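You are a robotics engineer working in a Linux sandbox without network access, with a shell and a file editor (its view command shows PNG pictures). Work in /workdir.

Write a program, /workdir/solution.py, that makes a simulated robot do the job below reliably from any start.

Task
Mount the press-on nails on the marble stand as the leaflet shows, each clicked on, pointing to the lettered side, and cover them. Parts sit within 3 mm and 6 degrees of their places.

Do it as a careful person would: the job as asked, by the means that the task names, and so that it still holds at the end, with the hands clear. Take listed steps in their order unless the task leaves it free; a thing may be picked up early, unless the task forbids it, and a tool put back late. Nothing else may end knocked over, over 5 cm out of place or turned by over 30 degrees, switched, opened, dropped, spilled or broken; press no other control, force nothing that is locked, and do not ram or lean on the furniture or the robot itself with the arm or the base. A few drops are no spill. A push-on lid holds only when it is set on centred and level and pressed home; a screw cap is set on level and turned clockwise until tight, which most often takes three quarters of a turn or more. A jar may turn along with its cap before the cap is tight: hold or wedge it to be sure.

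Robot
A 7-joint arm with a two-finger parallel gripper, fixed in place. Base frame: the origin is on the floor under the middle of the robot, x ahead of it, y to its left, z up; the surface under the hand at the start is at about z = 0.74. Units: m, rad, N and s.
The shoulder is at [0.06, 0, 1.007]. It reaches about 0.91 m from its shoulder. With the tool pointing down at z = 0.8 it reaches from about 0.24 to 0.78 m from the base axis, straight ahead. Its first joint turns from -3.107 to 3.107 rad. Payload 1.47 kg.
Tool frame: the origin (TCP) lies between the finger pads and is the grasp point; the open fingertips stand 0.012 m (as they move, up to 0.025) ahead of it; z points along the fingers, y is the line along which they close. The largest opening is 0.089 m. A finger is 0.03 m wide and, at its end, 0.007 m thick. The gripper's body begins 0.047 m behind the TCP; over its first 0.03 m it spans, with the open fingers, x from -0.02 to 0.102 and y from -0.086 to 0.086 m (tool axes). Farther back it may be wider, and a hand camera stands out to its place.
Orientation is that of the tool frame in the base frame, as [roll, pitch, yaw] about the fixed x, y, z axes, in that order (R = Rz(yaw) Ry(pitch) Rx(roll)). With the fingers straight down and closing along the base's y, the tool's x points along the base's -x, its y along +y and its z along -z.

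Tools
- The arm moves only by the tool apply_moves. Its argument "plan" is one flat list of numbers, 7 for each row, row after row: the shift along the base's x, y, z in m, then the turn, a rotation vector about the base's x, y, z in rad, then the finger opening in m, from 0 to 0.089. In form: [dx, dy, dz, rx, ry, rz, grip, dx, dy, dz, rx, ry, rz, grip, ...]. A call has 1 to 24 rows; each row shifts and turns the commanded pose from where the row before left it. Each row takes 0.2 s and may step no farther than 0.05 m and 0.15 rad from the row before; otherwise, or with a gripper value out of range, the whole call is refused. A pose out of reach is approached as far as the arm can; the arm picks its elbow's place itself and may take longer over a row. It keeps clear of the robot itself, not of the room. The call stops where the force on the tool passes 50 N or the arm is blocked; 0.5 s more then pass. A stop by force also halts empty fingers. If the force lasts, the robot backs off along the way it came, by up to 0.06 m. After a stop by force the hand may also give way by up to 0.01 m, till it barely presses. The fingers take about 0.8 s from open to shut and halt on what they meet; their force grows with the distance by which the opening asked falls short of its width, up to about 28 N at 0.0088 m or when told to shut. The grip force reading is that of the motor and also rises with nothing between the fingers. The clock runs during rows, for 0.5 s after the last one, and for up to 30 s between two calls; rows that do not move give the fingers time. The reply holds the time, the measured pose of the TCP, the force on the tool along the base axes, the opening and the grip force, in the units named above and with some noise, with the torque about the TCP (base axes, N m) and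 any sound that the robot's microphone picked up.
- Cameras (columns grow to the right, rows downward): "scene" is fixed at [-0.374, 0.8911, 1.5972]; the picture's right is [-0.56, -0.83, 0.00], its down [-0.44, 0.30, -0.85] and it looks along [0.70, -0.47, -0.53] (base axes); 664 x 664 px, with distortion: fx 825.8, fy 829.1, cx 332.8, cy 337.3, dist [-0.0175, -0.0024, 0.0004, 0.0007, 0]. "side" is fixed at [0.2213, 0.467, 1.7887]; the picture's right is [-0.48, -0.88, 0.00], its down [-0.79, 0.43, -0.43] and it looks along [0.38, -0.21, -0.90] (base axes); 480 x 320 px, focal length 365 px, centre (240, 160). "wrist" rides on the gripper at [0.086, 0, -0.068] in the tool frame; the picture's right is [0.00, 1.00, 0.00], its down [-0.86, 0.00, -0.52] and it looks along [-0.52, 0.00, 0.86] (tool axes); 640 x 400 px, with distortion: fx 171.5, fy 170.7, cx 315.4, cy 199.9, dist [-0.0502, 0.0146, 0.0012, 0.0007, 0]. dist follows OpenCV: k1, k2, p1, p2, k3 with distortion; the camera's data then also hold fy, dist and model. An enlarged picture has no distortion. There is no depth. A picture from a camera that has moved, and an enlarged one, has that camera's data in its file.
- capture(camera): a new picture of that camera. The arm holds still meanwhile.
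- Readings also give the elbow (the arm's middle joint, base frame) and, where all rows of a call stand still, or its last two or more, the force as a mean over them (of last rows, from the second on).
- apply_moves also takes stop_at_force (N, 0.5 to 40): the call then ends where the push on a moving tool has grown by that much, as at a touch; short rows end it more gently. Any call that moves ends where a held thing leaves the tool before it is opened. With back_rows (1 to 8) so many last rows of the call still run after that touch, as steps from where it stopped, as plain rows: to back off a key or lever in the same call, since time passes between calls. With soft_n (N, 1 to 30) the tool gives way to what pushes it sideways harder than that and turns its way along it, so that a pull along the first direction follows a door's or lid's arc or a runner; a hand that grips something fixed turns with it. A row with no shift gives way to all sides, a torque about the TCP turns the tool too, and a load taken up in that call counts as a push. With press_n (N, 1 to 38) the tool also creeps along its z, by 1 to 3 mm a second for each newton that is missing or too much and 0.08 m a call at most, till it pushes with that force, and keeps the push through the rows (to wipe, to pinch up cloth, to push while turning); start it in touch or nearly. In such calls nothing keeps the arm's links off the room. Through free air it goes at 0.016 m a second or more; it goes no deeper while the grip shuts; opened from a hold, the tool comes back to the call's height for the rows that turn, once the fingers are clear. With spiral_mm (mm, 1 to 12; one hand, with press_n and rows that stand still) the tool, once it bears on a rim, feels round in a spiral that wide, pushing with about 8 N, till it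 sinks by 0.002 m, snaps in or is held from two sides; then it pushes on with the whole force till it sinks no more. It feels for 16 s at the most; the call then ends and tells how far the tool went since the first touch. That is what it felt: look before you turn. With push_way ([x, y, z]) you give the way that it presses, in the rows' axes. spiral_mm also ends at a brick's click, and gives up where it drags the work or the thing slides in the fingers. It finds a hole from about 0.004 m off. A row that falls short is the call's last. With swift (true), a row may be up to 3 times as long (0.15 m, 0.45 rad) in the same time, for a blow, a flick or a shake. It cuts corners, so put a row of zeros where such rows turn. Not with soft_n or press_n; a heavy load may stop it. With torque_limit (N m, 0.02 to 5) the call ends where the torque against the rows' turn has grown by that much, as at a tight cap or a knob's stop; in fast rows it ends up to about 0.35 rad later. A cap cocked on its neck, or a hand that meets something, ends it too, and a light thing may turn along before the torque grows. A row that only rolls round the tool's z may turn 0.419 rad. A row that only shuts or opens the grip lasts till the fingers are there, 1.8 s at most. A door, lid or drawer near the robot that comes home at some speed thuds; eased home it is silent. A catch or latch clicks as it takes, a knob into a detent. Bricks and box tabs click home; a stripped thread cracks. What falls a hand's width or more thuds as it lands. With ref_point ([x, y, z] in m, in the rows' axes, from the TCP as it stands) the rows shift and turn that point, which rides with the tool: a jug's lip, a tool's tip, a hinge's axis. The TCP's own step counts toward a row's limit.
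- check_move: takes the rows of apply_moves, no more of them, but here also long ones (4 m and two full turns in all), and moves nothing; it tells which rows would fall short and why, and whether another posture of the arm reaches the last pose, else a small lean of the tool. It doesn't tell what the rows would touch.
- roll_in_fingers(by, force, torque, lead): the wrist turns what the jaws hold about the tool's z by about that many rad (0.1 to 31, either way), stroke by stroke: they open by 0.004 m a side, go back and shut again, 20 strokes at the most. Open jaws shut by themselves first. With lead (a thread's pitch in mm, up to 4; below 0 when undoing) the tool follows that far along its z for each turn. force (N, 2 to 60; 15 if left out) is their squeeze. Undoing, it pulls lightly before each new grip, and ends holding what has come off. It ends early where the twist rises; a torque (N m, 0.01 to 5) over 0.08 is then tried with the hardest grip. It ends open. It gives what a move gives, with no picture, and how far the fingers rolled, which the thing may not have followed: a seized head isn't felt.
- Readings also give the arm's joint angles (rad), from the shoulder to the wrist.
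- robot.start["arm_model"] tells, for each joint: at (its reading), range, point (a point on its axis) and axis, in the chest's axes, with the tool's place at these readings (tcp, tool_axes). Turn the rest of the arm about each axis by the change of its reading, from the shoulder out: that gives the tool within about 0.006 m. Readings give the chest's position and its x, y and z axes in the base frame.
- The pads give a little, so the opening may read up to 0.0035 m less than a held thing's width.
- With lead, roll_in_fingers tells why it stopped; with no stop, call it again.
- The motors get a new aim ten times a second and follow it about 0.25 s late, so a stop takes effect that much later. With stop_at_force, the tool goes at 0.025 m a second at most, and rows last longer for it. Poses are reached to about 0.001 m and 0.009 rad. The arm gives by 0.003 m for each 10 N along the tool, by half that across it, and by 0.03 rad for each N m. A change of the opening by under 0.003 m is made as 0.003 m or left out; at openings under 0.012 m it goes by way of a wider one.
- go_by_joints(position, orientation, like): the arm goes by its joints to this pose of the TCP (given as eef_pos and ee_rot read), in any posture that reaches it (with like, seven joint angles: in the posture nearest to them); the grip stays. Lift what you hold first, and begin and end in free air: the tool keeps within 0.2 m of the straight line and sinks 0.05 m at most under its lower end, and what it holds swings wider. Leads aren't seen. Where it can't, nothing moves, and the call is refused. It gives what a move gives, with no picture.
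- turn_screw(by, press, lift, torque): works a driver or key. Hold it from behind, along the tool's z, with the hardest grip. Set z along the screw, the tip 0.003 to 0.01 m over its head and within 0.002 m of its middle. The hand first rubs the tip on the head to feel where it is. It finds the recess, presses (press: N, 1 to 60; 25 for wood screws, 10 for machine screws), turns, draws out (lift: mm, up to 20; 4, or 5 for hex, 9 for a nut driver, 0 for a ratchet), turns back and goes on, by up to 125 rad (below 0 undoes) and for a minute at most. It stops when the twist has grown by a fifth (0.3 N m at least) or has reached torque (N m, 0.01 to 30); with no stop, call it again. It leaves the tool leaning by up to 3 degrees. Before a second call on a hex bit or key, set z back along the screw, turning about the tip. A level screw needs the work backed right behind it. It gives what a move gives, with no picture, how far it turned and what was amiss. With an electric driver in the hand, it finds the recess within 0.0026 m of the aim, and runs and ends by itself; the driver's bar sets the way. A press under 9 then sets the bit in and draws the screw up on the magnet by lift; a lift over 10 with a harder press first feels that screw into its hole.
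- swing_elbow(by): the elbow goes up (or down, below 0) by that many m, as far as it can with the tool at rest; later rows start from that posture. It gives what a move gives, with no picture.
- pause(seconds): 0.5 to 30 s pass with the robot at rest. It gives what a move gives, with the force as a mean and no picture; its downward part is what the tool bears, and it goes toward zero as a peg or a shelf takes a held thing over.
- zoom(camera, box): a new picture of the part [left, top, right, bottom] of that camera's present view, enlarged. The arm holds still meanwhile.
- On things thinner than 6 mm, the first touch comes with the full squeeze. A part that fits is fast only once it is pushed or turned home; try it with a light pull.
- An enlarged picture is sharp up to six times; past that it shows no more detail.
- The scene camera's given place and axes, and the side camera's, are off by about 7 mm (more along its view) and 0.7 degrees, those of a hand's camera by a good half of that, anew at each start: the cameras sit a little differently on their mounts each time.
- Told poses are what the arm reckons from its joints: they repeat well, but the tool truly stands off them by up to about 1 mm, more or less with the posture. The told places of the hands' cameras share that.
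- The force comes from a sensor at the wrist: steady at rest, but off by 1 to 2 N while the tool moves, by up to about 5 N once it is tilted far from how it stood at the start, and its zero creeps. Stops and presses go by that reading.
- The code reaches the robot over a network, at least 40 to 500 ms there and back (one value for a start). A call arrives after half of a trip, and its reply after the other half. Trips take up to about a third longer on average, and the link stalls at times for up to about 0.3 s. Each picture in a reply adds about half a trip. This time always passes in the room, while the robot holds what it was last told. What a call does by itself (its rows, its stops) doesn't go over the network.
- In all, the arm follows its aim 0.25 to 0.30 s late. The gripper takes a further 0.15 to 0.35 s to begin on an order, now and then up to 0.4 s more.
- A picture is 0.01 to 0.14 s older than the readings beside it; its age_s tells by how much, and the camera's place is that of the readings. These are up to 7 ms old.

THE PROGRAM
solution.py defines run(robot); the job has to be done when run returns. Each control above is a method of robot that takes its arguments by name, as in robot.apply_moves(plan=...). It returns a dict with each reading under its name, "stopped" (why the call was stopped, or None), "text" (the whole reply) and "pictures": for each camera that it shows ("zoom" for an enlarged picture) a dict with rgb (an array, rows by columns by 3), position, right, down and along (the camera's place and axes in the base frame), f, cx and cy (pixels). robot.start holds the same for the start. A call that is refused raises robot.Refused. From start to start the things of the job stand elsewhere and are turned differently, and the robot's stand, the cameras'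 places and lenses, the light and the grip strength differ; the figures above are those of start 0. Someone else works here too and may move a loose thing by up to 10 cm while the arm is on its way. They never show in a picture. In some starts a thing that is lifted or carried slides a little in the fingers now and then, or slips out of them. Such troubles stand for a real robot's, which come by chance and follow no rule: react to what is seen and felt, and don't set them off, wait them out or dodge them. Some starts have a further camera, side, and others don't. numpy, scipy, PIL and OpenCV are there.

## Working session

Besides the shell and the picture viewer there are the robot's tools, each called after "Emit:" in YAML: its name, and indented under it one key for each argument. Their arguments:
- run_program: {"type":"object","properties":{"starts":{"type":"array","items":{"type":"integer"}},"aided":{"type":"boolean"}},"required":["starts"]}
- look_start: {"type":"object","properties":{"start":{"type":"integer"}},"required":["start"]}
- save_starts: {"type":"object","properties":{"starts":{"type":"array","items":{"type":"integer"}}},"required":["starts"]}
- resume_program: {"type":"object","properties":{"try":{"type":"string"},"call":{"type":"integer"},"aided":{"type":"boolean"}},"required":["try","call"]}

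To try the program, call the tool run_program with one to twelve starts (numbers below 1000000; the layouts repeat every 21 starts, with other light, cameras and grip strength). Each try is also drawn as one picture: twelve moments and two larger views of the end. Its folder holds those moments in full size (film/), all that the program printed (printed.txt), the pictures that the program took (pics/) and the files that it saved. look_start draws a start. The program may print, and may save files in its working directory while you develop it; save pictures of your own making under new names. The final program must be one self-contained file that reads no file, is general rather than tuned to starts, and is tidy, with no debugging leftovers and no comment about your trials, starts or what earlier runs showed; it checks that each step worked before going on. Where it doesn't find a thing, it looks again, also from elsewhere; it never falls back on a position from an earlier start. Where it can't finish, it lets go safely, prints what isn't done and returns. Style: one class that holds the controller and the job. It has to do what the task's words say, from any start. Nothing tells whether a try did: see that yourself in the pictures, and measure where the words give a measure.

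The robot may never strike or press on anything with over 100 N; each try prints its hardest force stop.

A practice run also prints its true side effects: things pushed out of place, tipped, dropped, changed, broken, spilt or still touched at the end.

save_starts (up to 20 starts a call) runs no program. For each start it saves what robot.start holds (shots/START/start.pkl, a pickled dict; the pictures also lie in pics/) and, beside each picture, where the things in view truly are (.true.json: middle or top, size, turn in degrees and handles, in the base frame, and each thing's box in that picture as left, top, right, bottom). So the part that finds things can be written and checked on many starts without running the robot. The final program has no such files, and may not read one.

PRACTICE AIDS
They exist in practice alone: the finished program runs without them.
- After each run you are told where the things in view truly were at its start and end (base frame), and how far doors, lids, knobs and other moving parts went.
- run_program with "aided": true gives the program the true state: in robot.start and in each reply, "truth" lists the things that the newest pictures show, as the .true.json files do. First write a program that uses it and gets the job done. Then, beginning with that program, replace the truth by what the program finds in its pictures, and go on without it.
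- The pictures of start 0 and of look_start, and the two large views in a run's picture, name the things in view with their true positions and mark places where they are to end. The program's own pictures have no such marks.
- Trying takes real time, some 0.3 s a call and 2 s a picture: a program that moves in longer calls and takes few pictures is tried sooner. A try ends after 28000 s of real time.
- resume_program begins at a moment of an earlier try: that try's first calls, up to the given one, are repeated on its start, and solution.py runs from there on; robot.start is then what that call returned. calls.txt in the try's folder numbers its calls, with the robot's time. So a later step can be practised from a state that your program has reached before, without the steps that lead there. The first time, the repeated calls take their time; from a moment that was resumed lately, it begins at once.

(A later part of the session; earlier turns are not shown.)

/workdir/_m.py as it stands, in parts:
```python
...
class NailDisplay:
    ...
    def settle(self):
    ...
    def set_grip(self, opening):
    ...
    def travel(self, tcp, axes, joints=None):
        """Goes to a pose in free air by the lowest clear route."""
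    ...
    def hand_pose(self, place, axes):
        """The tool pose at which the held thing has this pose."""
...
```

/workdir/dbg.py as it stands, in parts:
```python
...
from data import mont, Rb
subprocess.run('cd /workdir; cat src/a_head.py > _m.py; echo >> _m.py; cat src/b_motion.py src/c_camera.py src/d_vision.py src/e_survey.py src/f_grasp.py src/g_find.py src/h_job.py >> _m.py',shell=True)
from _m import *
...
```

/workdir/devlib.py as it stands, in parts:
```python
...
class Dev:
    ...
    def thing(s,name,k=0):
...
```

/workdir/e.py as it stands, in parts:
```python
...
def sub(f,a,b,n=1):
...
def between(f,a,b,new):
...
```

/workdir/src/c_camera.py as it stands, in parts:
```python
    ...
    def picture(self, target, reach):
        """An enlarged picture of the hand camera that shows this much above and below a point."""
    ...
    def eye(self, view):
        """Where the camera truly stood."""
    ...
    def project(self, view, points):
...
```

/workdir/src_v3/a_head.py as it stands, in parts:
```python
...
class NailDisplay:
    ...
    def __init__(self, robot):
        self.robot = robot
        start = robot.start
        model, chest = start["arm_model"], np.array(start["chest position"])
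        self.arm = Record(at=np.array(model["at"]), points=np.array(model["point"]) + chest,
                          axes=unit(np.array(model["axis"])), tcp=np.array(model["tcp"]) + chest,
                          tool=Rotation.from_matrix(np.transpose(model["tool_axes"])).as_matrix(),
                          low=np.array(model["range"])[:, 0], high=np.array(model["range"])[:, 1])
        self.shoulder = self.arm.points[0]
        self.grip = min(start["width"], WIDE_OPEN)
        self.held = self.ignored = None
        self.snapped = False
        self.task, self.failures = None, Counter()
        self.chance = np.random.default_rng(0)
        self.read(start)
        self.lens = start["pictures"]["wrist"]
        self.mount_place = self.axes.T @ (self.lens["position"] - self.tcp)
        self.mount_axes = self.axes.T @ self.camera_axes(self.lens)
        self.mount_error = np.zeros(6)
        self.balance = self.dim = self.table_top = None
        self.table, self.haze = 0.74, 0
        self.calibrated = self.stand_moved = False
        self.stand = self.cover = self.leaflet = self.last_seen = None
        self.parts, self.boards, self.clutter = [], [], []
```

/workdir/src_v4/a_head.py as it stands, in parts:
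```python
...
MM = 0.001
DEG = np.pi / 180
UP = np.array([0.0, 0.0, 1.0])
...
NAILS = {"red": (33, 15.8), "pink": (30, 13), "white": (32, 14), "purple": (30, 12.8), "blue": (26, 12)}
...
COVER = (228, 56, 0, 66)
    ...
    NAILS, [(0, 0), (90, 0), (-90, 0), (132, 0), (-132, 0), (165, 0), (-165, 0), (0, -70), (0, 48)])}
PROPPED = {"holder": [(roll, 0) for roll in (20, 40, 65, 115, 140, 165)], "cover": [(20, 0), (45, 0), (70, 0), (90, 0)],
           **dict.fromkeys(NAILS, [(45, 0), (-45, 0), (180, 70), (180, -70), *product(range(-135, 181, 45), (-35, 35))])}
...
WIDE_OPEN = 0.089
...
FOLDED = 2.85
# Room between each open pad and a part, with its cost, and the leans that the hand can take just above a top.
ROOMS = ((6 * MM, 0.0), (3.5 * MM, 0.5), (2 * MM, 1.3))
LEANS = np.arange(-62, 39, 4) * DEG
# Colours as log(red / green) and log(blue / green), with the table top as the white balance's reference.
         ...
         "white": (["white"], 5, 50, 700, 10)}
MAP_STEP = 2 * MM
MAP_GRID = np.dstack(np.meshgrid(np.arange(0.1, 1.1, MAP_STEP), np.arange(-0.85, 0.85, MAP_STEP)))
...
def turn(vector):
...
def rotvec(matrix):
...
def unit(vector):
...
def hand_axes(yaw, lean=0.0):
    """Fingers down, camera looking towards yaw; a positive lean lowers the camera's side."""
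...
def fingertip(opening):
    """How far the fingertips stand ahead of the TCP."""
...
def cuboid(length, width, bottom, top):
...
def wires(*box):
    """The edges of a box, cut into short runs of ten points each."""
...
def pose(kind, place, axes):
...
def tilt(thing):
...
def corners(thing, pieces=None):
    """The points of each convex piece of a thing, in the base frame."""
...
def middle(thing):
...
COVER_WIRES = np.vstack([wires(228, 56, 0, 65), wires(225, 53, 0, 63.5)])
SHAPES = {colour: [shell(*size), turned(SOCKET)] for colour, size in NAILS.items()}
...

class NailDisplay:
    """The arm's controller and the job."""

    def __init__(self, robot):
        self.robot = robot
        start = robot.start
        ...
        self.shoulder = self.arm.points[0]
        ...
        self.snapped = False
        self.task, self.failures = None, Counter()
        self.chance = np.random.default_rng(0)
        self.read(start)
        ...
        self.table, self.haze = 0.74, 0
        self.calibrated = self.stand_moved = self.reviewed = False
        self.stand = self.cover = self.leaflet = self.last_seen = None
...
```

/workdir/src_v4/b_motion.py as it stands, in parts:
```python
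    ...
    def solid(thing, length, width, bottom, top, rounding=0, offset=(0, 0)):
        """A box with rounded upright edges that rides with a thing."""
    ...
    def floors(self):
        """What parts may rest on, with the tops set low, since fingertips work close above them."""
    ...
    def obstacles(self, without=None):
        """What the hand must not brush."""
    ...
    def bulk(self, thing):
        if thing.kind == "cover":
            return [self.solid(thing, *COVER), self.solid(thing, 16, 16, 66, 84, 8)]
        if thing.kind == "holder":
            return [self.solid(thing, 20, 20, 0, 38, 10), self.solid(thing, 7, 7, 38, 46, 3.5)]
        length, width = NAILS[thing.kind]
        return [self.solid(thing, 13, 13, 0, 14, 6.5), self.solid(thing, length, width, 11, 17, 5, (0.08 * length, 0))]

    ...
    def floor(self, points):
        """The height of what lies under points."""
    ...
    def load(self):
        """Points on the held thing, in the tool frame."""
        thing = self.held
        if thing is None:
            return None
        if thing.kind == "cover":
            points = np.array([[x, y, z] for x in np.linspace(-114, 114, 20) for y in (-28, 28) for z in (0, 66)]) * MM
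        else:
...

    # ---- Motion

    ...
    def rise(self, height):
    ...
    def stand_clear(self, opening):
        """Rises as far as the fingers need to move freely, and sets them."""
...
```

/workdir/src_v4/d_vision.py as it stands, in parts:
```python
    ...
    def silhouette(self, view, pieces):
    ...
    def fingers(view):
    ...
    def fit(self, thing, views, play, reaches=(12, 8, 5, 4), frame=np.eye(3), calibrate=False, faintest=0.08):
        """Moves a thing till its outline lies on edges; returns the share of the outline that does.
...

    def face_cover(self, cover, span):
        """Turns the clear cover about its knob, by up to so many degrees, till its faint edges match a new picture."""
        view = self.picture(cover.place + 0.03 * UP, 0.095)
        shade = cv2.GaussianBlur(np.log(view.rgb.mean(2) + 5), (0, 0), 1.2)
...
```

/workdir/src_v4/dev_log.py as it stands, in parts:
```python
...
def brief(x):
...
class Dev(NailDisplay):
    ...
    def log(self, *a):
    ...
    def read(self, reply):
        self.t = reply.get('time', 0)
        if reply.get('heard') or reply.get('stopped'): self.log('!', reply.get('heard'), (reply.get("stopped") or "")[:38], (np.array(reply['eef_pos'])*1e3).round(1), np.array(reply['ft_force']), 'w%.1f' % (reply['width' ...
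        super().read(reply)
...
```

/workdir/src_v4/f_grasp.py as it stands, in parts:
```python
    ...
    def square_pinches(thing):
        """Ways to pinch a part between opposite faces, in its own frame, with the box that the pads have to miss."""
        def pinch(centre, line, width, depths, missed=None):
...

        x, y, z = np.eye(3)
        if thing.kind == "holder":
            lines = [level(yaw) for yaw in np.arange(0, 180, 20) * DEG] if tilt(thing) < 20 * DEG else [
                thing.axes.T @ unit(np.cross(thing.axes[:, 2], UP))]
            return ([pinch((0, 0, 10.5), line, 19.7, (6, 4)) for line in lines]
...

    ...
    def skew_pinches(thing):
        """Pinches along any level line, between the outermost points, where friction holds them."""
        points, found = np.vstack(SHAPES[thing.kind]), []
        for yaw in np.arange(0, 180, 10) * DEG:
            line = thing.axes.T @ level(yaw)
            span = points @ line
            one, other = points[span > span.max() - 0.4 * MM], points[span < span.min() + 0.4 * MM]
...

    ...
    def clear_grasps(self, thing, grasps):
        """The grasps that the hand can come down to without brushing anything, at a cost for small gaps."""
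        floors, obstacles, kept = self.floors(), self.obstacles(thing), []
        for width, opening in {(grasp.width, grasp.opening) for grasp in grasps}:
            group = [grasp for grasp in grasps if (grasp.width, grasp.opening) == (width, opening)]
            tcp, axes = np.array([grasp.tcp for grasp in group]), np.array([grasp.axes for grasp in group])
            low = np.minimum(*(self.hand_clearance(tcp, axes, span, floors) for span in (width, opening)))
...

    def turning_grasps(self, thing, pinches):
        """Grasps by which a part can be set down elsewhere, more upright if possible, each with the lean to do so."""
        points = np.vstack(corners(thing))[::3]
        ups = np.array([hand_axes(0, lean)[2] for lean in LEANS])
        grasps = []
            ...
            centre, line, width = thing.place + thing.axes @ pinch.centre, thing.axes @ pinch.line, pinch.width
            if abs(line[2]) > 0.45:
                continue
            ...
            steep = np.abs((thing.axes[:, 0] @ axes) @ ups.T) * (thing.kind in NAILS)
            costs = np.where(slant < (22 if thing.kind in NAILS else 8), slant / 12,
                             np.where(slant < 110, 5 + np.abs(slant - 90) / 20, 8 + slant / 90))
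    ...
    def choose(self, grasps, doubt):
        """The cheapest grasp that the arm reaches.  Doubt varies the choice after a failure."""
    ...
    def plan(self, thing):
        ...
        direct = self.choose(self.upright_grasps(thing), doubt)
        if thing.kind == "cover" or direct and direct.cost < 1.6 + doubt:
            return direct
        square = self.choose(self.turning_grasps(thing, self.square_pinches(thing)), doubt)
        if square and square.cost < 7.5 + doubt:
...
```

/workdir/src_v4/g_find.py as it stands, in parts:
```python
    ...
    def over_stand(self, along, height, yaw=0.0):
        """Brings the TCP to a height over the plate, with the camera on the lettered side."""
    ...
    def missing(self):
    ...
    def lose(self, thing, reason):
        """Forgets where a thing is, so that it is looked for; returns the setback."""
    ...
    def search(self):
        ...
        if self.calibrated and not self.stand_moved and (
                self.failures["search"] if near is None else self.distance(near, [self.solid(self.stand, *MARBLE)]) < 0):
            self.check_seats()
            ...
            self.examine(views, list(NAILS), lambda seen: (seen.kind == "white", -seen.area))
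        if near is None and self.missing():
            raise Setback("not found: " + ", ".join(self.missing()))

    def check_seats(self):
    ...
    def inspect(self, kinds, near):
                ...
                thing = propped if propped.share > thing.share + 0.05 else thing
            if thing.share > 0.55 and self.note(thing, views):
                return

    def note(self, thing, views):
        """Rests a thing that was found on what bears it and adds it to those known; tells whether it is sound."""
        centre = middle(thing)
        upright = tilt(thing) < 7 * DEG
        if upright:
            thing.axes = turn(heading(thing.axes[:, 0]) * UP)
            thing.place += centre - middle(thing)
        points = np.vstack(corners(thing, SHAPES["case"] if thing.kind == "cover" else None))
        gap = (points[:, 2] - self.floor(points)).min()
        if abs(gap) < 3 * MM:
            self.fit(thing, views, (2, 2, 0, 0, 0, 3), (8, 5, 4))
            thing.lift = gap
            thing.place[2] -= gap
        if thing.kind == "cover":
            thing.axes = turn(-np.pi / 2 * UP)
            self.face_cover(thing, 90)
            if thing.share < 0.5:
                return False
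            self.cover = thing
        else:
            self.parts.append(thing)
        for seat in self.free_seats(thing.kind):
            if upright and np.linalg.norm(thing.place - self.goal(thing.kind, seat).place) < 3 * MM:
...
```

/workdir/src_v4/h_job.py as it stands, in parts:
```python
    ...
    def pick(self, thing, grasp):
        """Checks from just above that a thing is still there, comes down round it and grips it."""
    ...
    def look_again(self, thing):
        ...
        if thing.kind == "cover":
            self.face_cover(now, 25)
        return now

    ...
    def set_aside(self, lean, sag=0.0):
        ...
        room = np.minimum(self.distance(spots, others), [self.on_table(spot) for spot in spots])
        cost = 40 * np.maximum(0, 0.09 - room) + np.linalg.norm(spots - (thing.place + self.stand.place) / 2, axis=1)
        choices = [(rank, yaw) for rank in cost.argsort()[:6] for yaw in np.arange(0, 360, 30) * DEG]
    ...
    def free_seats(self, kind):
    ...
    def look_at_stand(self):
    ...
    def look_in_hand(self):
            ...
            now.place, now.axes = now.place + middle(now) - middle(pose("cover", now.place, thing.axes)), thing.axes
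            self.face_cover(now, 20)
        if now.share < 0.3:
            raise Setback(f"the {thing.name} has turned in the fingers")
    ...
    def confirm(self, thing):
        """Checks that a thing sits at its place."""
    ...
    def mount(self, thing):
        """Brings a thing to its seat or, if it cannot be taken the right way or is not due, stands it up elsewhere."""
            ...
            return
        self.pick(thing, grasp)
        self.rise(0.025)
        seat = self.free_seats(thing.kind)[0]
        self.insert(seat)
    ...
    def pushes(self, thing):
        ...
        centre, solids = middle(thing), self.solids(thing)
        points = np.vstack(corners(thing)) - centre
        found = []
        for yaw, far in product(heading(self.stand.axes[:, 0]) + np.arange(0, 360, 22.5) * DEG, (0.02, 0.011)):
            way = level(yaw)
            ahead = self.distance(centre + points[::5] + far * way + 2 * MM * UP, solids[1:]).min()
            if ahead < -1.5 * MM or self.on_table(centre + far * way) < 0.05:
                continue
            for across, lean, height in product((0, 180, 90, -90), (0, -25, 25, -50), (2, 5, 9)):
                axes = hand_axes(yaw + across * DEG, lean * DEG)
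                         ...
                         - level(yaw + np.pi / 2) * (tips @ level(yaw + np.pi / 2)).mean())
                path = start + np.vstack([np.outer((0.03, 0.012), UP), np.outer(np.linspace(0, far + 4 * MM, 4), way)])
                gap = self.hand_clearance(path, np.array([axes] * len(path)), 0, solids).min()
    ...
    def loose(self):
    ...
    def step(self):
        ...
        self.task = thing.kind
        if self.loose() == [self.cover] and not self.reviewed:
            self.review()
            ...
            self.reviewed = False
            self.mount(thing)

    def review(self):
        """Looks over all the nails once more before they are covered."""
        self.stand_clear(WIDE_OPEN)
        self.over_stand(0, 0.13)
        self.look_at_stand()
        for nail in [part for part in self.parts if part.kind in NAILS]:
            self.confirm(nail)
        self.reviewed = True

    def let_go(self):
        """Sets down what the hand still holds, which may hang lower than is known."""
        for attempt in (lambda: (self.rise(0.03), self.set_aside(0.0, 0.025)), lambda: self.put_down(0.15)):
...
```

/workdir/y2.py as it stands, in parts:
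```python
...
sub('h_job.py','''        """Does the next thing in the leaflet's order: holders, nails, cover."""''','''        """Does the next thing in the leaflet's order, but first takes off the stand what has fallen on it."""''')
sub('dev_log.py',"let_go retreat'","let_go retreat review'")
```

```bash
cd /workdir; cat > q2.py <<'E'
from e import *
sub('a_head.py','''MAP_STEP = 2 * MM''','''# Bearings, in degrees, of the far and the near pictures of a survey; repeated surveys take the two sets in turn.
TILES = [((44, 15, -15, -44), (-40, 0, 40)), ((56, 28, 0, -28, -56), (-60, -20, 20, 60))]
MAP_STEP = 2 * MM''')
sub('a_head.py','''"cover": [(20, 0), (45, 0), (70, 0), (90, 0)],''','''"cover": [(15, 0), (30, 0)],''')
sub('a_head.py','''        self.task, self.failures = None, Counter()
''','''        self.task, self.failures, self.vain_searches = None, Counter(), 0
''')
sub('a_head.py','self.calibrated = self.stand_moved = self.reviewed = False','self.calibrated = self.stand_moved = False')
sub('a_head.py','''

class NailDisplay:''','''BODIES = {kind: np.vstack(SHAPES[kind])[::3] for kind in (*NAILS, "holder")}
BODIES["cover"] = np.vstack([*SHAPES["case"], *SHAPES["cover"], wires(*COVER)[:, ::5].reshape(-1, 3)])


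class NailDisplay:''')
between('b_motion.py','''        thing = self.held
        if thing is None:
            return None''','''    # ---- Motion''','''        thing = self.held
        return thing and BODIES[thing.kind] @ thing.axes_in_hand.T + thing.place_in_hand

''')
sub('g_find.py','''self.failures["search"] if near is None''','''self.vain_searches if near is None''')
sub('g_find.py','''        if near is None and self.missing():
''','''        if near is None and self.missing():
            self.vain_searches += 1
''')
sub('g_find.py','''            if thing.share > 0.55 and self.note(thing, views):
                return
''','''            if thing.share > 0.55 and self.note(thing, views):
                return
            if thing.kind == "cover" and self.failures["cover"] and near[2] < self.table + 0.06:
                lying = pose("cover", near, turn([np.pi / 2, 0, 0]))
                lying.place += np.r_[near[:2], self.table + COVER[1] / 2 * MM] - middle(lying)
                if self.face_cover(lying, 180, 12) > 0.5:
                    self.cover = lying
                    return
''')
between('g_find.py','''        points = np.vstack(corners(thing, SHAPES["case"]''','''        for seat in self.free_seats(thing.kind):''','''        points = np.vstack(corners(thing, SHAPES["case"] if thing.kind == "cover" else None))
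        gap = (points[:, 2] - self.floor(points)).min()
        if abs(gap) < 3 * MM and (upright or thing.kind != "cover"):
            self.fit(thing, views, (2, 2, 0, 0, 0, 3), (8, 5, 4))
            thing.lift = gap
            thing.place[2] -= gap
        if thing.kind != "cover":
            self.parts.append(thing)
        elif tilt(thing) < 45 * DEG and self.face_cover(thing, 90) > (0.25 if self.failures["cover"] else 0.5):
            self.cover = thing
        else:
            return False
''')
between('d_vision.py','    def face_cover(self',None,'''    def face_cover(self, cover, span, play=1.5):
        """Turns the clear cover about its knob and shifts it across till its faint edges match a new picture.

        It may be off by span degrees and play mm.  Returns how well the edges match.
        """
        view = self.picture(cover.place + 0.03 * cover.axes[:, 2], 0.095)
        shade = cv2.GaussianBlur(np.log(view.rgb.mean(2) + 5), (0, 0), 1.2)
        slopes = np.dstack([cv2.Sobel(shade, -1, 1, 0), cv2.Sobel(shade, -1, 0, 1)]) / 8
        slopes[self.silhouette(view, self.fingers(view)) > 0] = 0
        upward, across = (2, 1) if tilt(cover) < 45 * DEG else (1, 2)
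        for yaws, shifts in ((np.arange(-span, span, 0.5), np.arange(-play, play + 1, 1.5)),
                             (np.arange(-10, 11) / 10, np.arange(-8, 9) / 5)):
            yaw, shift = np.array(list(product(yaws, shifts))).T
            axes = turn(np.outer(yaw * DEG, cover.axes[:, upward])) @ cover.axes
            places = (middle(cover) - axes @ cover.axes.T @ (middle(cover) - cover.place)
                      + axes[:, :, across] * shift[:, None] * MM)
            pixels = self.project(view, COVER_WIRES.reshape(-1, 3) @ axes.transpose(0, 2, 1) + places[:, None])
            slope = cv2.remap(slopes, pixels.astype(np.float32), None, cv2.INTER_LINEAR).reshape(len(axes), -1, 10, 2)
            normal = unit((pixels[:, 9::10] - pixels[:, ::10])[..., ::-1] * (1, -1))
            strength = np.linalg.norm(slope, axis=-1).mean(2)
            agreement = (slope.mean(2) * normal).sum(-1) / (strength + 0.002)
            score = ((agreement ** 2 - 0.15) * (strength > 0) / (1 + (strength / 0.05) ** 2)).mean(1)
            cover.place, cover.axes = places[score.argmax()], axes[score.argmax()]
        return 4 * score.max()
''')
sub('h_job.py','''            self.face_cover(now, 25)
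''','''            now.share = min(now.share, self.face_cover(now, 25) + 0.15 * (tilt(now) > 3 * DEG))
''')
sub('h_job.py','''            self.face_cover(now, 20)
''','''            now.share = min(now.share, self.face_cover(now, 20))
''')
# grasps
sub('f_grasp.py','''        x, y, z = np.eye(3)
        if thing.kind == "holder":''','''        x, y, z = np.eye(3)
        if thing.kind == "cover":
            return [pinch((0, 0, 78), thing.axes.T @ unit(np.cross(thing.axes[:, 2], UP)), 16, (8, 6))]
        if thing.kind == "holder":''')
sub('f_grasp.py','''        points, found = np.vstack(SHAPES[thing.kind]), []
''','''        points, found = np.vstack(SHAPES[thing.kind]), []
        heights = points @ thing.axes[2]
        points = points[heights > heights.min() + 3.5 * MM]
''')
sub('f_grasp.py','''self.floors(), self.obstacles(thing), []
''','''self.floors(), self.obstacles(thing), []
        if thing.kind == "cover":
            obstacles.append(self.solid(thing, *COVER))
''')
sub('f_grasp.py','''        points = np.vstack(corners(thing))[::3]
''','''        points = BODIES[thing.kind] @ thing.axes.T + thing.place
''')
sub('f_grasp.py','if abs(line[2]) > 0.45:','if abs(line[2]) > 0.55:')
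sub('f_grasp.py','''slant < (22 if thing.kind in NAILS else 8)''','''slant < (8 if thing.kind == "holder" else 22)''')
sub('f_grasp.py','''        if thing.kind == "cover" or direct and direct.cost < 1.6 + doubt:
            return direct
''','''        if thing.kind == "cover":
            return direct if tilt(thing) < 3 * DEG else self.choose(
                self.turning_grasps(thing, self.square_pinches(thing)), doubt)
        if direct and direct.cost < 1.6 + doubt:
            return direct
''')
sub('h_job.py','''np.maximum(0, 0.09 - room)''','''np.maximum(0, (0.15 if thing.kind == "cover" else 0.09) - room)''')
sub('h_job.py','''        self.pick(thing, grasp)
        self.rise(0.025)
        seat =''','''        if thing.kind == "cover" and not self.review():
            return
        self.pick(thing, grasp)
        self.rise(0.025)
        seat =''')
between('h_job.py','''        if self.loose() == [self.cover] and not self.reviewed:''','''    def let_go''','''        self.mount(thing)

    def review(self):
        """Looks over all the nails once more before they are covered; tells whether all is well."""
        self.stand_clear(WIDE_OPEN)
        self.over_stand(0, 0.13)
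        self.look_at_stand()
        nails = [part for part in self.parts if part.kind in NAILS]
        for nail in nails:
            self.confirm(nail)
        return not any(map(self.askew, nails))

''')
between('h_job.py','''            for across, lean, height in product((0, 180, 90, -90)''','''                path = start +''','''            for across, lean, height in product((0, 180, 90, -90), (0, -25, 25, -50), (3, 6, 9)):
                axes = hand_axes(yaw + across * DEG, lean * DEG)
                tips = (cuboid(30, 14, 0, 0) + (0, 0, fingertip(0))) @ axes.T
                lead = tips[tips @ way > (tips @ way).max() - MM].mean(0)
                start = centre + way * ((points @ way).min() - 4 * MM) + (points[:, 2].min() + height * MM) * UP - lead
''')
sub('h_job.py','''        points = np.vstack(corners(thing)) - centre
''','''        points = BODIES[thing.kind] @ thing.axes.T + thing.place - centre
''')
sub('h_job.py','centre + points[::5] + far','centre + points[::2] + far')
sub('dev_log.py','''    def face_cover(self, cover, span):
        a = pose('cover', cover.place, cover.axes); super().face_cover(cover, span)
        self.log('face_cover v%d' % self.n, brief(cover), 'd', ((cover.place - a.place)*1e3).round(2), (rotvec(cover.axes @ a.axes.T)/DEG).round(1))''','''    def face_cover(self, cover, span, play=1.5):
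        a = pose('cover', cover.place, cover.axes); r = super().face_cover(cover, span, play)
        self.log('face_cover v%d' % self.n, brief(cover), 'w%.2f' % r, 'd', ((middle(cover) - middle(a))*1e3).round(2), (rotvec(cover.axes @ a.axes.T)/DEG).round(1)); return r''')
sub('dev_log.py','''(reply.get("stopped") or "")[:38]''','''(reply.get("stopped") or "").replace("stopped in ", "").replace("the force on the tool", "F")[:38]''')
E
python3 q2.py; python3 z3.py | head -24; cat > z4.py <<'E'
from dbg import *
import time
def test(run,n,place,rpy,span,play,lying=False):
    j,v=load(run,n); j.picture=lambda *a: v
    c=pose('cover',np.array(place)*MM,Rotation.from_euler('xyz',rpy,degrees=True).as_matrix())
    if lying: c.place+=np.r_[c.place[:2],j.table+.028]-middle(c)
    t=time.time(); s=j.face_cover(c,span,play)
    print(run,n,(c.place*1e3).round(1),(middle(c)*1e3).round(1),Rotation.from_matrix(c.axes).as_euler('xyz',degrees=True).round(1),'%.2f'%s,'%.1fs'%(time.time()-t))
test('020_start7',196,[556.8,172.2,754],[-1.8,7.4,-21.3],90,1.5)
test('020_start7',199,[555.3,176.7,754.5],[-0.1,9.7,-21.2],90,1.5)
test('020_start7',202,[551.5,178.8,754.8],[0.9,12.4,-19.4],90,1.5)
for n in (166,160,161,162,163,164,165):
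    test('020_start14',n,[680,10,768],[90,0,0],180,12,True)
test('020_start4',174,[790,61,768],[90,0,0],180,12,True)
for n in (26,27,28,29,30,31):
    test('020_start12',n,[650,320,768],[90,0,0],180,12,True)
E
python3 z4.py
```

```text
[0.47 0.04 0.74] [[-0.38 -0.92  0.  ]
 [ 0.44 -0.18 -0.88]
 [ 0.82 -0.33  0.47]]
square_pinches [-0.92 -0.18 -0.33] w14.0 [521.41  35.75 749.48] cost 0.0 0 0
square_pinches [-0.92 -0.18 -0.33] w14.0 [520.46  36.84 751.52] cost 0.0 0 0
square_pinches [-0.38  0.44  0.82] w32.0 [519.87  34.26 754.54] cost 0.0 0 0
square_pinches [-0.38  0.44  0.82] w12.5 [520.82  42.13 747.63] cost 0.3 0 0
square_pinches [ 0.   -0.88  0.47] w16.8 [520.83  38.79 749.42] cost 0.0 0 0
skew_pinches [ 0.94  0.34 -0.  ] w17.0 [519.46  41.81 751.48] cost 2.5 0 0
skew_pinches [ 0.87  0.5  -0.  ] w17.5 [520.32  40.5  748.45] cost 1.8 0 0
skew_pinches [ 0.77  0.64 -0.  ] w17.8 [519.94  40.93 749.25] cost 1.4 0 0
skew_pinches [ 0.64  0.77 -0.  ] w18.2 [521.36  39.33 746.42] cost 1.2 0 0
skew_pinches [ 0.5   0.87 -0.  ] w19.0 [524.1   37.38 745.65] cost 1.9 0 0
skew_pinches [ 0.34  0.94 -0.  ] w20.0 [523.75  37.78 746.39] cost 1.7 0 0
skew_pinches [0.17 0.98 0.  ] w20.6 [524.76  37.91 747.35] cost 1.6 14 9.115349169886269
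skew_pinches [0. 1. 0.] w20.9 [524.07  38.19 747.87] cost 1.6 12 9.45795678464573
skew_pinches [-0.17  0.98  0.  ] w21.5 [522.31  38.39 748.25] cost 1.7 10 9.627224454725358
skew_pinches [-0.34  0.94  0.  ] w22.4 [524.21  38.74 747.12] cost 2.0 6 10.209685241138297
skew_pinches [-0.5   0.87  0.  ] w22.9 [522.05  37.72 745.22] cost 1.6 0 0
skew_pinches [-0.64  0.77  0.  ] w22.9 [522.63  38.24 745.21] cost 1.4 0 0
skew_pinches [-0.77  0.64  0.  ] w22.6 [522.36  37.85 744.92] cost 1.5 0 0
skew_pinches [-0.87  0.5   0.  ] w21.7 [522.36  37.62 744.49] cost 1.8 0 0
skew_pinches [-0.94  0.34  0.  ] w20.5 [522.36  37.85 744.92] cost 2.5 0 0

020_start7 196 [555.9 171.8 754.1] [565.7 170.5 828.5] [ -6.5   4.  -66.3] 0.53 0.2s
020_start7 199 [555.8 176.9 754.4] [567.6 172.4 828.4] [ -7.    6.7 -67.1] 0.63 0.2s
020_start7 202 [552.1 179.1 754.7] [566.9 172.6 827.9] [ -8.5   9.1 -67. ] 0.60 0.2s
020_start14 166 [600.4   5.8 767.6] [675.3   9.8 767.6] [90.  0. 93.] 1.15 2.3s
020_start14 160 [600.8   3.4 767.6] [675.5   9.6 767.6] [90.   0.  94.8] 0.38 1.6s
020_start14 161 [598.9   3.4 767.6] [673.6   9.5 767.6] [90.   0.  94.7] 0.30 1.6s
020_start14 162 [601.1   3.8 767.6] [675.9   9.7 767.6] [90.   0.  94.5] 0.50 1.8s
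020_start14 163 [747.3  20.7 767.6] [673.2   8.9 767.6] [ 90.   0. -81.] 0.19 1.9s
020_start14 164 [598.2   3.7 767.6] [673.    9.6 767.6] [90.   0.  94.5] 0.51 1.8s
020_start14 165 [600.6   3.6 767.6] [675.3   9.6 767.6] [90.   0.  94.6] 0.46 1.5s
020_start4 174 [712.9  60.3 767.7] [787.9  61.  767.7] [90.   0.  90.5] 1.51 1.7s
020_start12 26 [669.6 401.1 768.1] [652.1 328.1 768.1] [ 90.    0.  -13.5] 0.16 2.1s
020_start12 27 [667.2 394.3 768.1] [650.3 321.3 768.1] [ 90.   0. -13.] 0.06 1.9s
020_start12 28 [694.  389.6 768.1] [653.9 326.2 768.1] [ 90.    0.  -32.3] 0.12 1.9s
020_start12 29 [634.  256.4 768.1] [652.4 329.1 768.1] [ 90.    0.  165.8] 0.08 1.7s
020_start12 30 [694.8 390.8 768.1] [654.7 327.5 768.1] [ 90.    0.  -32.4] 0.09 1.5s
020_start12 31 [693.  393.7 768.1] [655.1 328.9 768.1] [ 90.    0.  -30.3] 0.16 1.5s
```

```bash
cd /workdir; cat > q3.py <<'E'
from e import *
sub('d_vision.py','''self.picture(cover.place + 0.03 * cover.axes[:, 2], 0.095)''','''self.picture(middle(cover) - 0.045 * cover.axes[2, 2] * UP, 0.095)''')
sub('g_find.py','''> (0.25 if self.failures["cover"] else 0.5):''','''> (0.5 if upright else 0.38):''')
sub('a_head.py','LEANS = np.arange(-62, 39, 4) * DEG','LEANS = np.arange(-62, 55, 4) * DEG')
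sub('a_head.py','and the leans that the hand can take just above a top.','and the leans that the hand may take.')
E
python3 q3.py; cat > src/x_cover.py <<'E'

class CoverChaos(Dev):
    left = 3
    def loose(self): return [self.cover] if self.cover.seat is None else []
    def review(self): return True
    def undone(self): return ["cover"] * bool(self.free_seats("cover"))
    def insert(self, seat):
        if not self.left: return super().insert(seat)
        self.left -= 1
        r = self.rng; thing = self.held
        place = self.stand.place + self.stand.axes @ (r.uniform(-.04, .04), r.uniform(-.06, .12), r.uniform(.07, .1))
        axes = self.stand.axes @ turn([0, 0, r.uniform(-.4, .4)]) @ turn([r.choice([-1, 1]) * r.uniform(0.1, .6), 0, 0])
        self.travel(*self.hand_pose(place, axes))
        self.log('CHAOS drop', brief(thing)); print('forced drop')
        self.held = None; self.set_grip(0.04); self.settle(); self.settle()
        self.failures['cover'] = 0; self.failures['search'] = 4
        raise self.lose(thing, 'was dropped on purpose')
def Dev_factory(robot):
    d = CoverChaos(robot)
    d.rng = np.random.default_rng(int(abs(robot.start['eef_pos'][0] * 1e6 + robot.start['eef_pos'][1] * 1e5)) + 1)
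    return d
E
./build.sh dev src/x_cover.py
```

```text
1882 solution.py
```

Emit:
run_program:
  starts: [0,2,5,8,11,15]
  aided: true

```text
start 0: the program ran to its end; ended at 1024 s after 721 calls; force stops 0; side effects: none; picture: runs/021_start0/film.png
truly, at the start (base frame, m): marble nail stand middle [0.512, 0.156, 0.753], turned -86.0 degrees; nail tip holder middle [0.464, 0.522, 0.749], turned 89.0 degrees; nail tip holder middle [0.477, 0.578, 0.763], turned 12.0 degrees; nail tip holder middle [0.54, 0.455, 0.771], turned -90.0 degrees; nail tip holder middle [0.596, 0.674, 0.763], turned -117.0 degrees; nail tip holder middle [0.471, 0.437, 0.749], turned -94.0 degrees; clear dust cover middle [0.628, 0.17, 0.782], turned -95.0 degrees; red press-on nail middle [0.583, -0.226, 0.756], turned -26.0 degrees; pink press-on nail middle [0.587, -0.152, 0.754], turned -87.0 degrees; white press-on nail middle [0.716, -0.173, 0.748], turned -109.0 degrees; purple press-on nail middle [0.538, -0.145, 0.756], turned -90.0 degrees; blue press-on nail middle [0.428, -0.076, 0.746], turned 125.0 degrees; nail tip board middle [0.55, -0.145, 0.747], turned -90.0 degrees
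truly, at the end (base frame, m): marble nail stand middle [0.512, 0.156, 0.753], turned -85.0 degrees; nail tip holder middle [0.464, 0.522, 0.749], turned 89.0 degrees; nail tip holder middle [0.477, 0.578, 0.763], turned 12.0 degrees; nail tip holder middle [0.54, 0.455, 0.771], turned -90.0 degrees; nail tip holder middle [0.596, 0.674, 0.763], turned -117.0 degrees; nail tip holder middle [0.471, 0.437, 0.749], turned -94.0 degrees; clear dust cover middle [0.513, 0.156, 0.802], turned -86.0 degrees; red press-on nail middle [0.583, -0.226, 0.756], turned -26.0 degrees; pink press-on nail middle [0.587, -0.152, 0.754], turned -87.0 degrees; white press-on nail middle [0.716, -0.173, 0.748], turned -109.0 degrees; purple press-on nail middle [0.538, -0.145, 0.756], turned -90.0 degrees; blue press-on nail middle [0.428, -0.076, 0.746], turned 125.0 degrees; nail display leaflet middle [0.817, 0.191, 0.873], turned -83.0 degrees; tip holder board middle [0.55, 0.455, 0.744], turned -90.0 degrees; nail tip board middle [0.55, -0.145, 0.747], turned -90.0 degrees
forced drop
Setback: the cover was dropped on purpose.
forced drop
Setback: the cover was dropped on purpose.
Setback: the cover slipped out of the fingers.
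forced drop
Setback: the cover was dropped on purpose.
The nails are mounted and covered.
t 1024 calls 721 pics 128 cpu 80

start 2: the program ran to its end; ended at 851 s after 532 calls; force stops 0; side effects: none; picture: runs/021_start2/film.png
truly, at the start (base frame, m): marble nail stand middle [0.535, -0.011, 0.753], turned -86.0 degrees; nail tip holder middle [0.543, 0.24, 0.771], turned 101.0 degrees; nail tip holder middle [0.653, 0.208, 0.763], turned 3.0 degrees; nail tip holder middle [0.519, 0.283, 0.771], turned -90.0 degrees; nail tip holder middle [0.745, 0.258, 0.763], turned 96.0 degrees; nail tip holder middle [0.62, 0.435, 0.763], turned -67.0 degrees; clear dust cover middle [0.642, -0.001, 0.782], turned -92.0 degrees; red press-on nail middle [0.767, -0.256, 0.748], turned 135.0 degrees; pink press-on nail middle [0.454, -0.118, 0.748], turned -8.0 degrees; white press-on nail middle [0.576, -0.413, 0.756], turned -144.0 degrees; purple press-on nail middle [0.545, -0.295, 0.756], turned -92.0 degrees; blue press-on nail middle [0.533, -0.227, 0.754], turned -140.0 degrees; tip holder board middle [0.529, 0.283, 0.744], turned -90.0 degrees; nail display leaflet middle [0.813, 0.002, 0.873], turned -82.0 degrees
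truly, at the end (base frame, m): marble nail stand middle [0.535, -0.011, 0.753], turned -86.0 degrees; nail tip holder middle [0.543, 0.24, 0.771], turned 101.0 degrees; nail tip holder middle [0.653, 0.208, 0.763], turned 3.0 degrees; nail tip holder middle [0.519, 0.283, 0.771], turned -90.0 degrees; nail tip holder middle [0.745, 0.258, 0.763], turned 96.0 degrees; nail tip holder middle [0.62, 0.435, 0.763], turned -67.0 degrees; clear dust cover middle [0.67, 0.021, 0.768], turned 89.0 degrees; red press-on nail middle [0.767, -0.256, 0.748], turned 135.0 degrees; pink press-on nail middle [0.454, -0.118, 0.748], turned -8.0 degrees; white press-on nail middle [0.576, -0.413, 0.756], turned -144.0 degrees; purple press-on nail middle [0.545, -0.295, 0.756], turned -92.0 degrees; blue press-on nail middle [0.533, -0.227, 0.754], turned -140.0 degrees; tip holder board middle [0.529, 0.283, 0.744], turned -90.0 degrees
truly, parts that move: noodle press thickness dial turns from 0 (shut) to 100 (open) degrees: 0 at the start, 0 to 0 on the way, 0 at the end
forced drop
Setback: the cover was dropped on purpose.
Setback: not found: cover.
Setback: not found: cover.
Setback: not found: cover.
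Setback: not found: cover.
Setback: not found: cover.
Not done: cover.
t 851 calls 523 pics 99 cpu 56

start 5: the program ran to its end; ended at 528 s after 423 calls; force stops 0; side effects: none; picture: runs/021_start5/film.png
truly, at the start (base frame, m): marble nail stand middle [0.532, 0.048, 0.753], turned -89.0 degrees; nail tip holder middle [0.692, 0.312, 0.763], turned -61.0 degrees; nail tip holder middle [0.365, 0.298, 0.763], turned -172.0 degrees; nail tip holder middle [0.54, 0.355, 0.771], turned -90.0 degrees; nail tip holder middle [0.452, 0.37, 0.763], turned 173.0 degrees; nail tip holder middle [0.678, 0.453, 0.763], turned -114.0 degrees; clear dust cover middle [0.65, 0.056, 0.782], turned -90.0 degrees; red press-on nail middle [0.745, -0.234, 0.748], turned 156.0 degrees; pink press-on nail middle [0.418, -0.085, 0.748], turned 179.0 degrees; white press-on nail middle [0.631, -0.177, 0.748], turned 146.0 degrees; purple press-on nail middle [0.538, -0.245, 0.756], turned -90.0 degrees; blue press-on nail middle [0.58, -0.164, 0.754], turned 110.0 degrees; nail tip board middle [0.55, -0.245, 0.747], turned -90.0 degrees
truly, at the end (base frame, m): marble nail stand middle [0.532, 0.048, 0.753], turned -89.0 degrees; nail tip holder middle [0.692, 0.312, 0.763], turned -61.0 degrees; nail tip holder middle [0.365, 0.298, 0.763], turned -172.0 degrees; nail tip holder middle [0.54, 0.355, 0.771], turned -90.0 degrees; nail tip holder middle [0.452, 0.37, 0.763], turned 173.0 degrees; nail tip holder middle [0.678, 0.453, 0.763], turned -114.0 degrees; clear dust cover middle [0.666, 0.017, 0.768], turned 92.0 degrees; red press-on nail middle [0.745, -0.234, 0.748], turned 156.0 degrees; pink press-on nail middle [0.418,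 -0.085, 0.748], turned 179.0 degrees; white press-on nail middle [0.631, -0.177, 0.748], turned 146.0 degrees; purple press-on nail middle [0.538, -0.245, 0.756], turned -90.0 degrees; blue press-on nail middle [0.58, -0.164, 0.754], turned 110.0 degrees; purple towel middle [0.891, -0.39, 0.763], its own corners [[0.895, -0.309, 0.743], [0.78, -0.407, 0.749], [0.991, -0.449, 0.743], [0.859, -0.316, 0.788]], 27% lying open; nail tip board middle [0.55, -0.245, 0.747], turned -90.0 degrees
truly, parts that move: noodle press thickness dial turns from 0 (shut) to 100 (open) degrees: 0 at the start, 0 to 0 on the way, 0 at the end
forced drop
Setback: the cover was dropped on purpose.
Setback: not found: cover.
Setback: not found: cover.
Setback: not found: cover.
Setback: not found: cover.
Setback: not found: cover.
Not done: cover.
t 528 calls 419 pics 86 cpu 51

start 8: the program ran to its end; ended at 729 s after 477 calls; force stops 0; side effects: none; picture: runs/021_start8/film.png
truly, at the start (base frame, m): marble nail stand middle [0.611, 0.047, 0.753], turned -85.0 degrees; nail tip holder middle [0.778, 0.35, 0.763], turned 48.0 degrees; nail tip holder middle [0.791, 0.434, 0.763], turned -126.0 degrees; nail tip holder middle [0.64, 0.355, 0.771], turned -90.0 degrees; nail tip holder middle [0.563, 0.233, 0.749], turned -91.0 degrees; nail tip holder middle [0.489, 0.358, 0.763], turned -116.0 degrees; clear dust cover middle [0.749, 0.068, 0.782], turned -103.0 degrees; red press-on nail middle [0.751, -0.26, 0.748], turned -149.0 degrees; pink press-on nail middle [0.631, -0.167, 0.754], turned -13.0 degrees; white press-on nail middle [0.753, -0.177, 0.748], turned 88.0 degrees; purple press-on nail middle [0.638, -0.245, 0.756], turned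 -90.0 degrees; blue press-on nail middle [0.679, -0.158, 0.754], turned -52.0 degrees; nail tip board middle [0.65, -0.245, 0.747], turned -90.0 degrees
truly, at the end (base frame, m): marble nail stand middle [0.611, 0.047, 0.753], turned -85.0 degrees; nail tip holder middle [0.778, 0.35, 0.763], turned 48.0 degrees; nail tip holder middle [0.791, 0.434, 0.763], turned -126.0 degrees; nail tip holder middle [0.64, 0.355, 0.771], turned -90.0 degrees; nail tip holder middle [0.563, 0.233, 0.749], turned -91.0 degrees; nail tip holder middle [0.489, 0.358, 0.763], turned -116.0 degrees; clear dust cover middle [0.612, 0.047, 0.802], turned 95.0 degrees; red press-on nail middle [0.751, -0.26, 0.748], turned -149.0 degrees; pink press-on nail middle [0.631, -0.167, 0.754], turned -13.0 degrees; white press-on nail middle [0.753, -0.177, 0.748], turned 88.0 degrees; purple press-on nail middle [0.638, -0.245, 0.756], turned -90.0 degrees; blue press-on nail middle [0.679, -0.158, 0.754], turned -52.0 degrees; nail display leaflet middle [0.937, 0.033, 0.873], turned -87.0 degrees; nail tip board middle [0.65, -0.245, 0.747], turned -90.0 degrees; tip holder board middle [0.65, 0.355, 0.744], turned -90.0 degrees
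Setback: a pose is out of reach.
forced drop
Setback: the cover was dropped on purpose.
forced drop
Setback: the cover was dropped on purpose.
The nails are mounted and covered.
t 729 calls 475 pics 95 cpu 56

start 11: the program ran to its end; ended at 920 s after 772 calls; force stops 0; side effects: none; picture: runs/021_start11/film.png
truly, at the start (base frame, m): marble nail stand middle [0.527, 0.055, 0.753], turned -84.0 degrees; nail tip holder middle [0.748, 0.484, 0.763], turned 82.0 degrees; nail tip holder middle [0.449, 0.359, 0.763], turned -137.0 degrees; nail tip holder middle [0.575, 0.34, 0.771], turned -87.0 degrees; nail tip holder middle [0.734, 0.274, 0.763], turned 99.0 degrees; nail tip holder middle [0.585, 0.565, 0.763], turned -79.0 degrees; clear dust cover middle [0.629, 0.067, 0.782], turned -89.0 degrees; red press-on nail middle [0.67, -0.376, 0.748], turned -102.0 degrees; pink press-on nail middle [0.579, -0.087, 0.748], turned 81.0 degrees; white press-on nail middle [0.622, -0.308, 0.748], turned 170.0 degrees; purple press-on nail middle [0.538, -0.245, 0.756], turned -90.0 degrees; blue press-on nail middle [0.616, -0.249, 0.746], turned -159.0 degrees; tip holder board middle [0.585, 0.341, 0.744], turned -87.0 degrees
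truly, at the end (base frame, m): marble nail stand middle [0.527, 0.055, 0.753], turned -84.0 degrees; nail tip holder middle [0.748, 0.484, 0.763], turned 82.0 degrees; nail tip holder middle [0.449, 0.359, 0.763], turned -137.0 degrees; nail tip holder middle [0.575, 0.34, 0.771], turned -87.0 degrees; nail tip holder middle [0.734, 0.274, 0.763], turned 99.0 degrees; nail tip holder middle [0.585, 0.565, 0.763], turned -79.0 degrees; clear dust cover middle [0.382, 0.054, 0.768], turned -71.0 degrees; red press-on nail middle [0.67, -0.376, 0.748], turned -102.0 degrees; pink press-on nail middle [0.579, -0.087, 0.748], turned 81.0 degrees; white press-on nail middle [0.622, -0.308, 0.748], turned 170.0 degrees; purple press-on nail middle [0.538, -0.245, 0.756], turned -90.0 degrees; blue press-on nail middle [0.616, -0.249, 0.746], turned -159.0 degrees; purple towel middle [0.891, -0.39, 0.763], its own corners [[0.895, -0.309, 0.743], [0.78, -0.407, 0.749], [0.991, -0.449, 0.743], [0.859, -0.316, 0.788]], 27% lying open; nail tip board middle [0.55, -0.245, 0.747], turned -90.0 degrees; nail display leaflet middle [0.789, 0.026, 0.873], turned -90.0 degrees
truly, parts that move: noodle press thickness dial turns from 0 (shut) to 100 (open) degrees: 0 at the start, 0 to 0 on the way, 0 at the end
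forced drop
Setback: the cover was dropped on purpose.
Setback: the cover is no longer where it was.
forced drop
Setback: the cover was dropped on purpose.
Setback: not found: cover.
Setback: not found: cover.
Setback: not found: cover.
Setback: not found: cover.
Setback: not found: cover.
Not done: cover.
t 920 calls 770 pics 153 cpu 88

start 15: the program ran to its end; ended at 583 s after 471 calls; force stops 0; side effects: none; picture: runs/021_start15/film.png
truly, at the start (base frame, m): marble nail stand middle [0.54, 0.019, 0.753], turned -91.0 degrees; nail tip holder middle [0.38, 0.286, 0.763], turned -110.0 degrees; nail tip holder middle [0.679, 0.194, 0.763], turned -123.0 degrees; nail tip holder middle [0.561, 0.303, 0.771], turned -89.0 degrees; nail tip holder middle [0.661, 0.434, 0.763], turned -147.0 degrees; nail tip holder middle [0.545, 0.39, 0.771], turned 88.0 degrees; clear dust cover middle [0.642, 0.01, 0.782], turned -99.0 degrees; red press-on nail middle [0.663, -0.531, 0.748], turned -89.0 degrees; pink press-on nail middle [0.616, -0.207, 0.748], turned 28.0 degrees; white press-on nail middle [0.701, -0.284, 0.748], turned -82.0 degrees; purple press-on nail middle [0.538, -0.295, 0.756], turned -90.0 degrees; blue press-on nail middle [0.551, -0.141, 0.747], turned 122.0 degrees; nail tip board middle [0.55, -0.295, 0.747], turned -90.0 degrees
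truly, at the end (base frame, m): marble nail stand middle [0.54, 0.019, 0.753], turned -91.0 degrees; nail tip holder middle [0.38, 0.286, 0.763], turned -110.0 degrees; nail tip holder middle [0.679, 0.194, 0.763], turned -123.0 degrees; nail tip holder middle [0.561, 0.303, 0.771], turned -89.0 degrees; nail tip holder middle [0.661, 0.434, 0.763], turned -147.0 degrees; nail tip holder middle [0.545, 0.39, 0.771], turned 88.0 degrees; clear dust cover middle [0.698, 0.045, 0.768], turned 91.0 degrees; red press-on nail middle [0.663, -0.531, 0.748], turned -89.0 degrees; pink press-on nail middle [0.616, -0.207, 0.748], turned 28.0 degrees; white press-on nail middle [0.701, -0.284, 0.748], turned -82.0 degrees
forced drop
Setback: the cover was dropped on purpose.
Setback: not found: cover.
Setback: not found: cover.
Setback: not found: cover.
Setback: not found: cover.
Setback: not found: cover.
Not done: cover.
t 583 calls 461 pics 89 cpu 54
```

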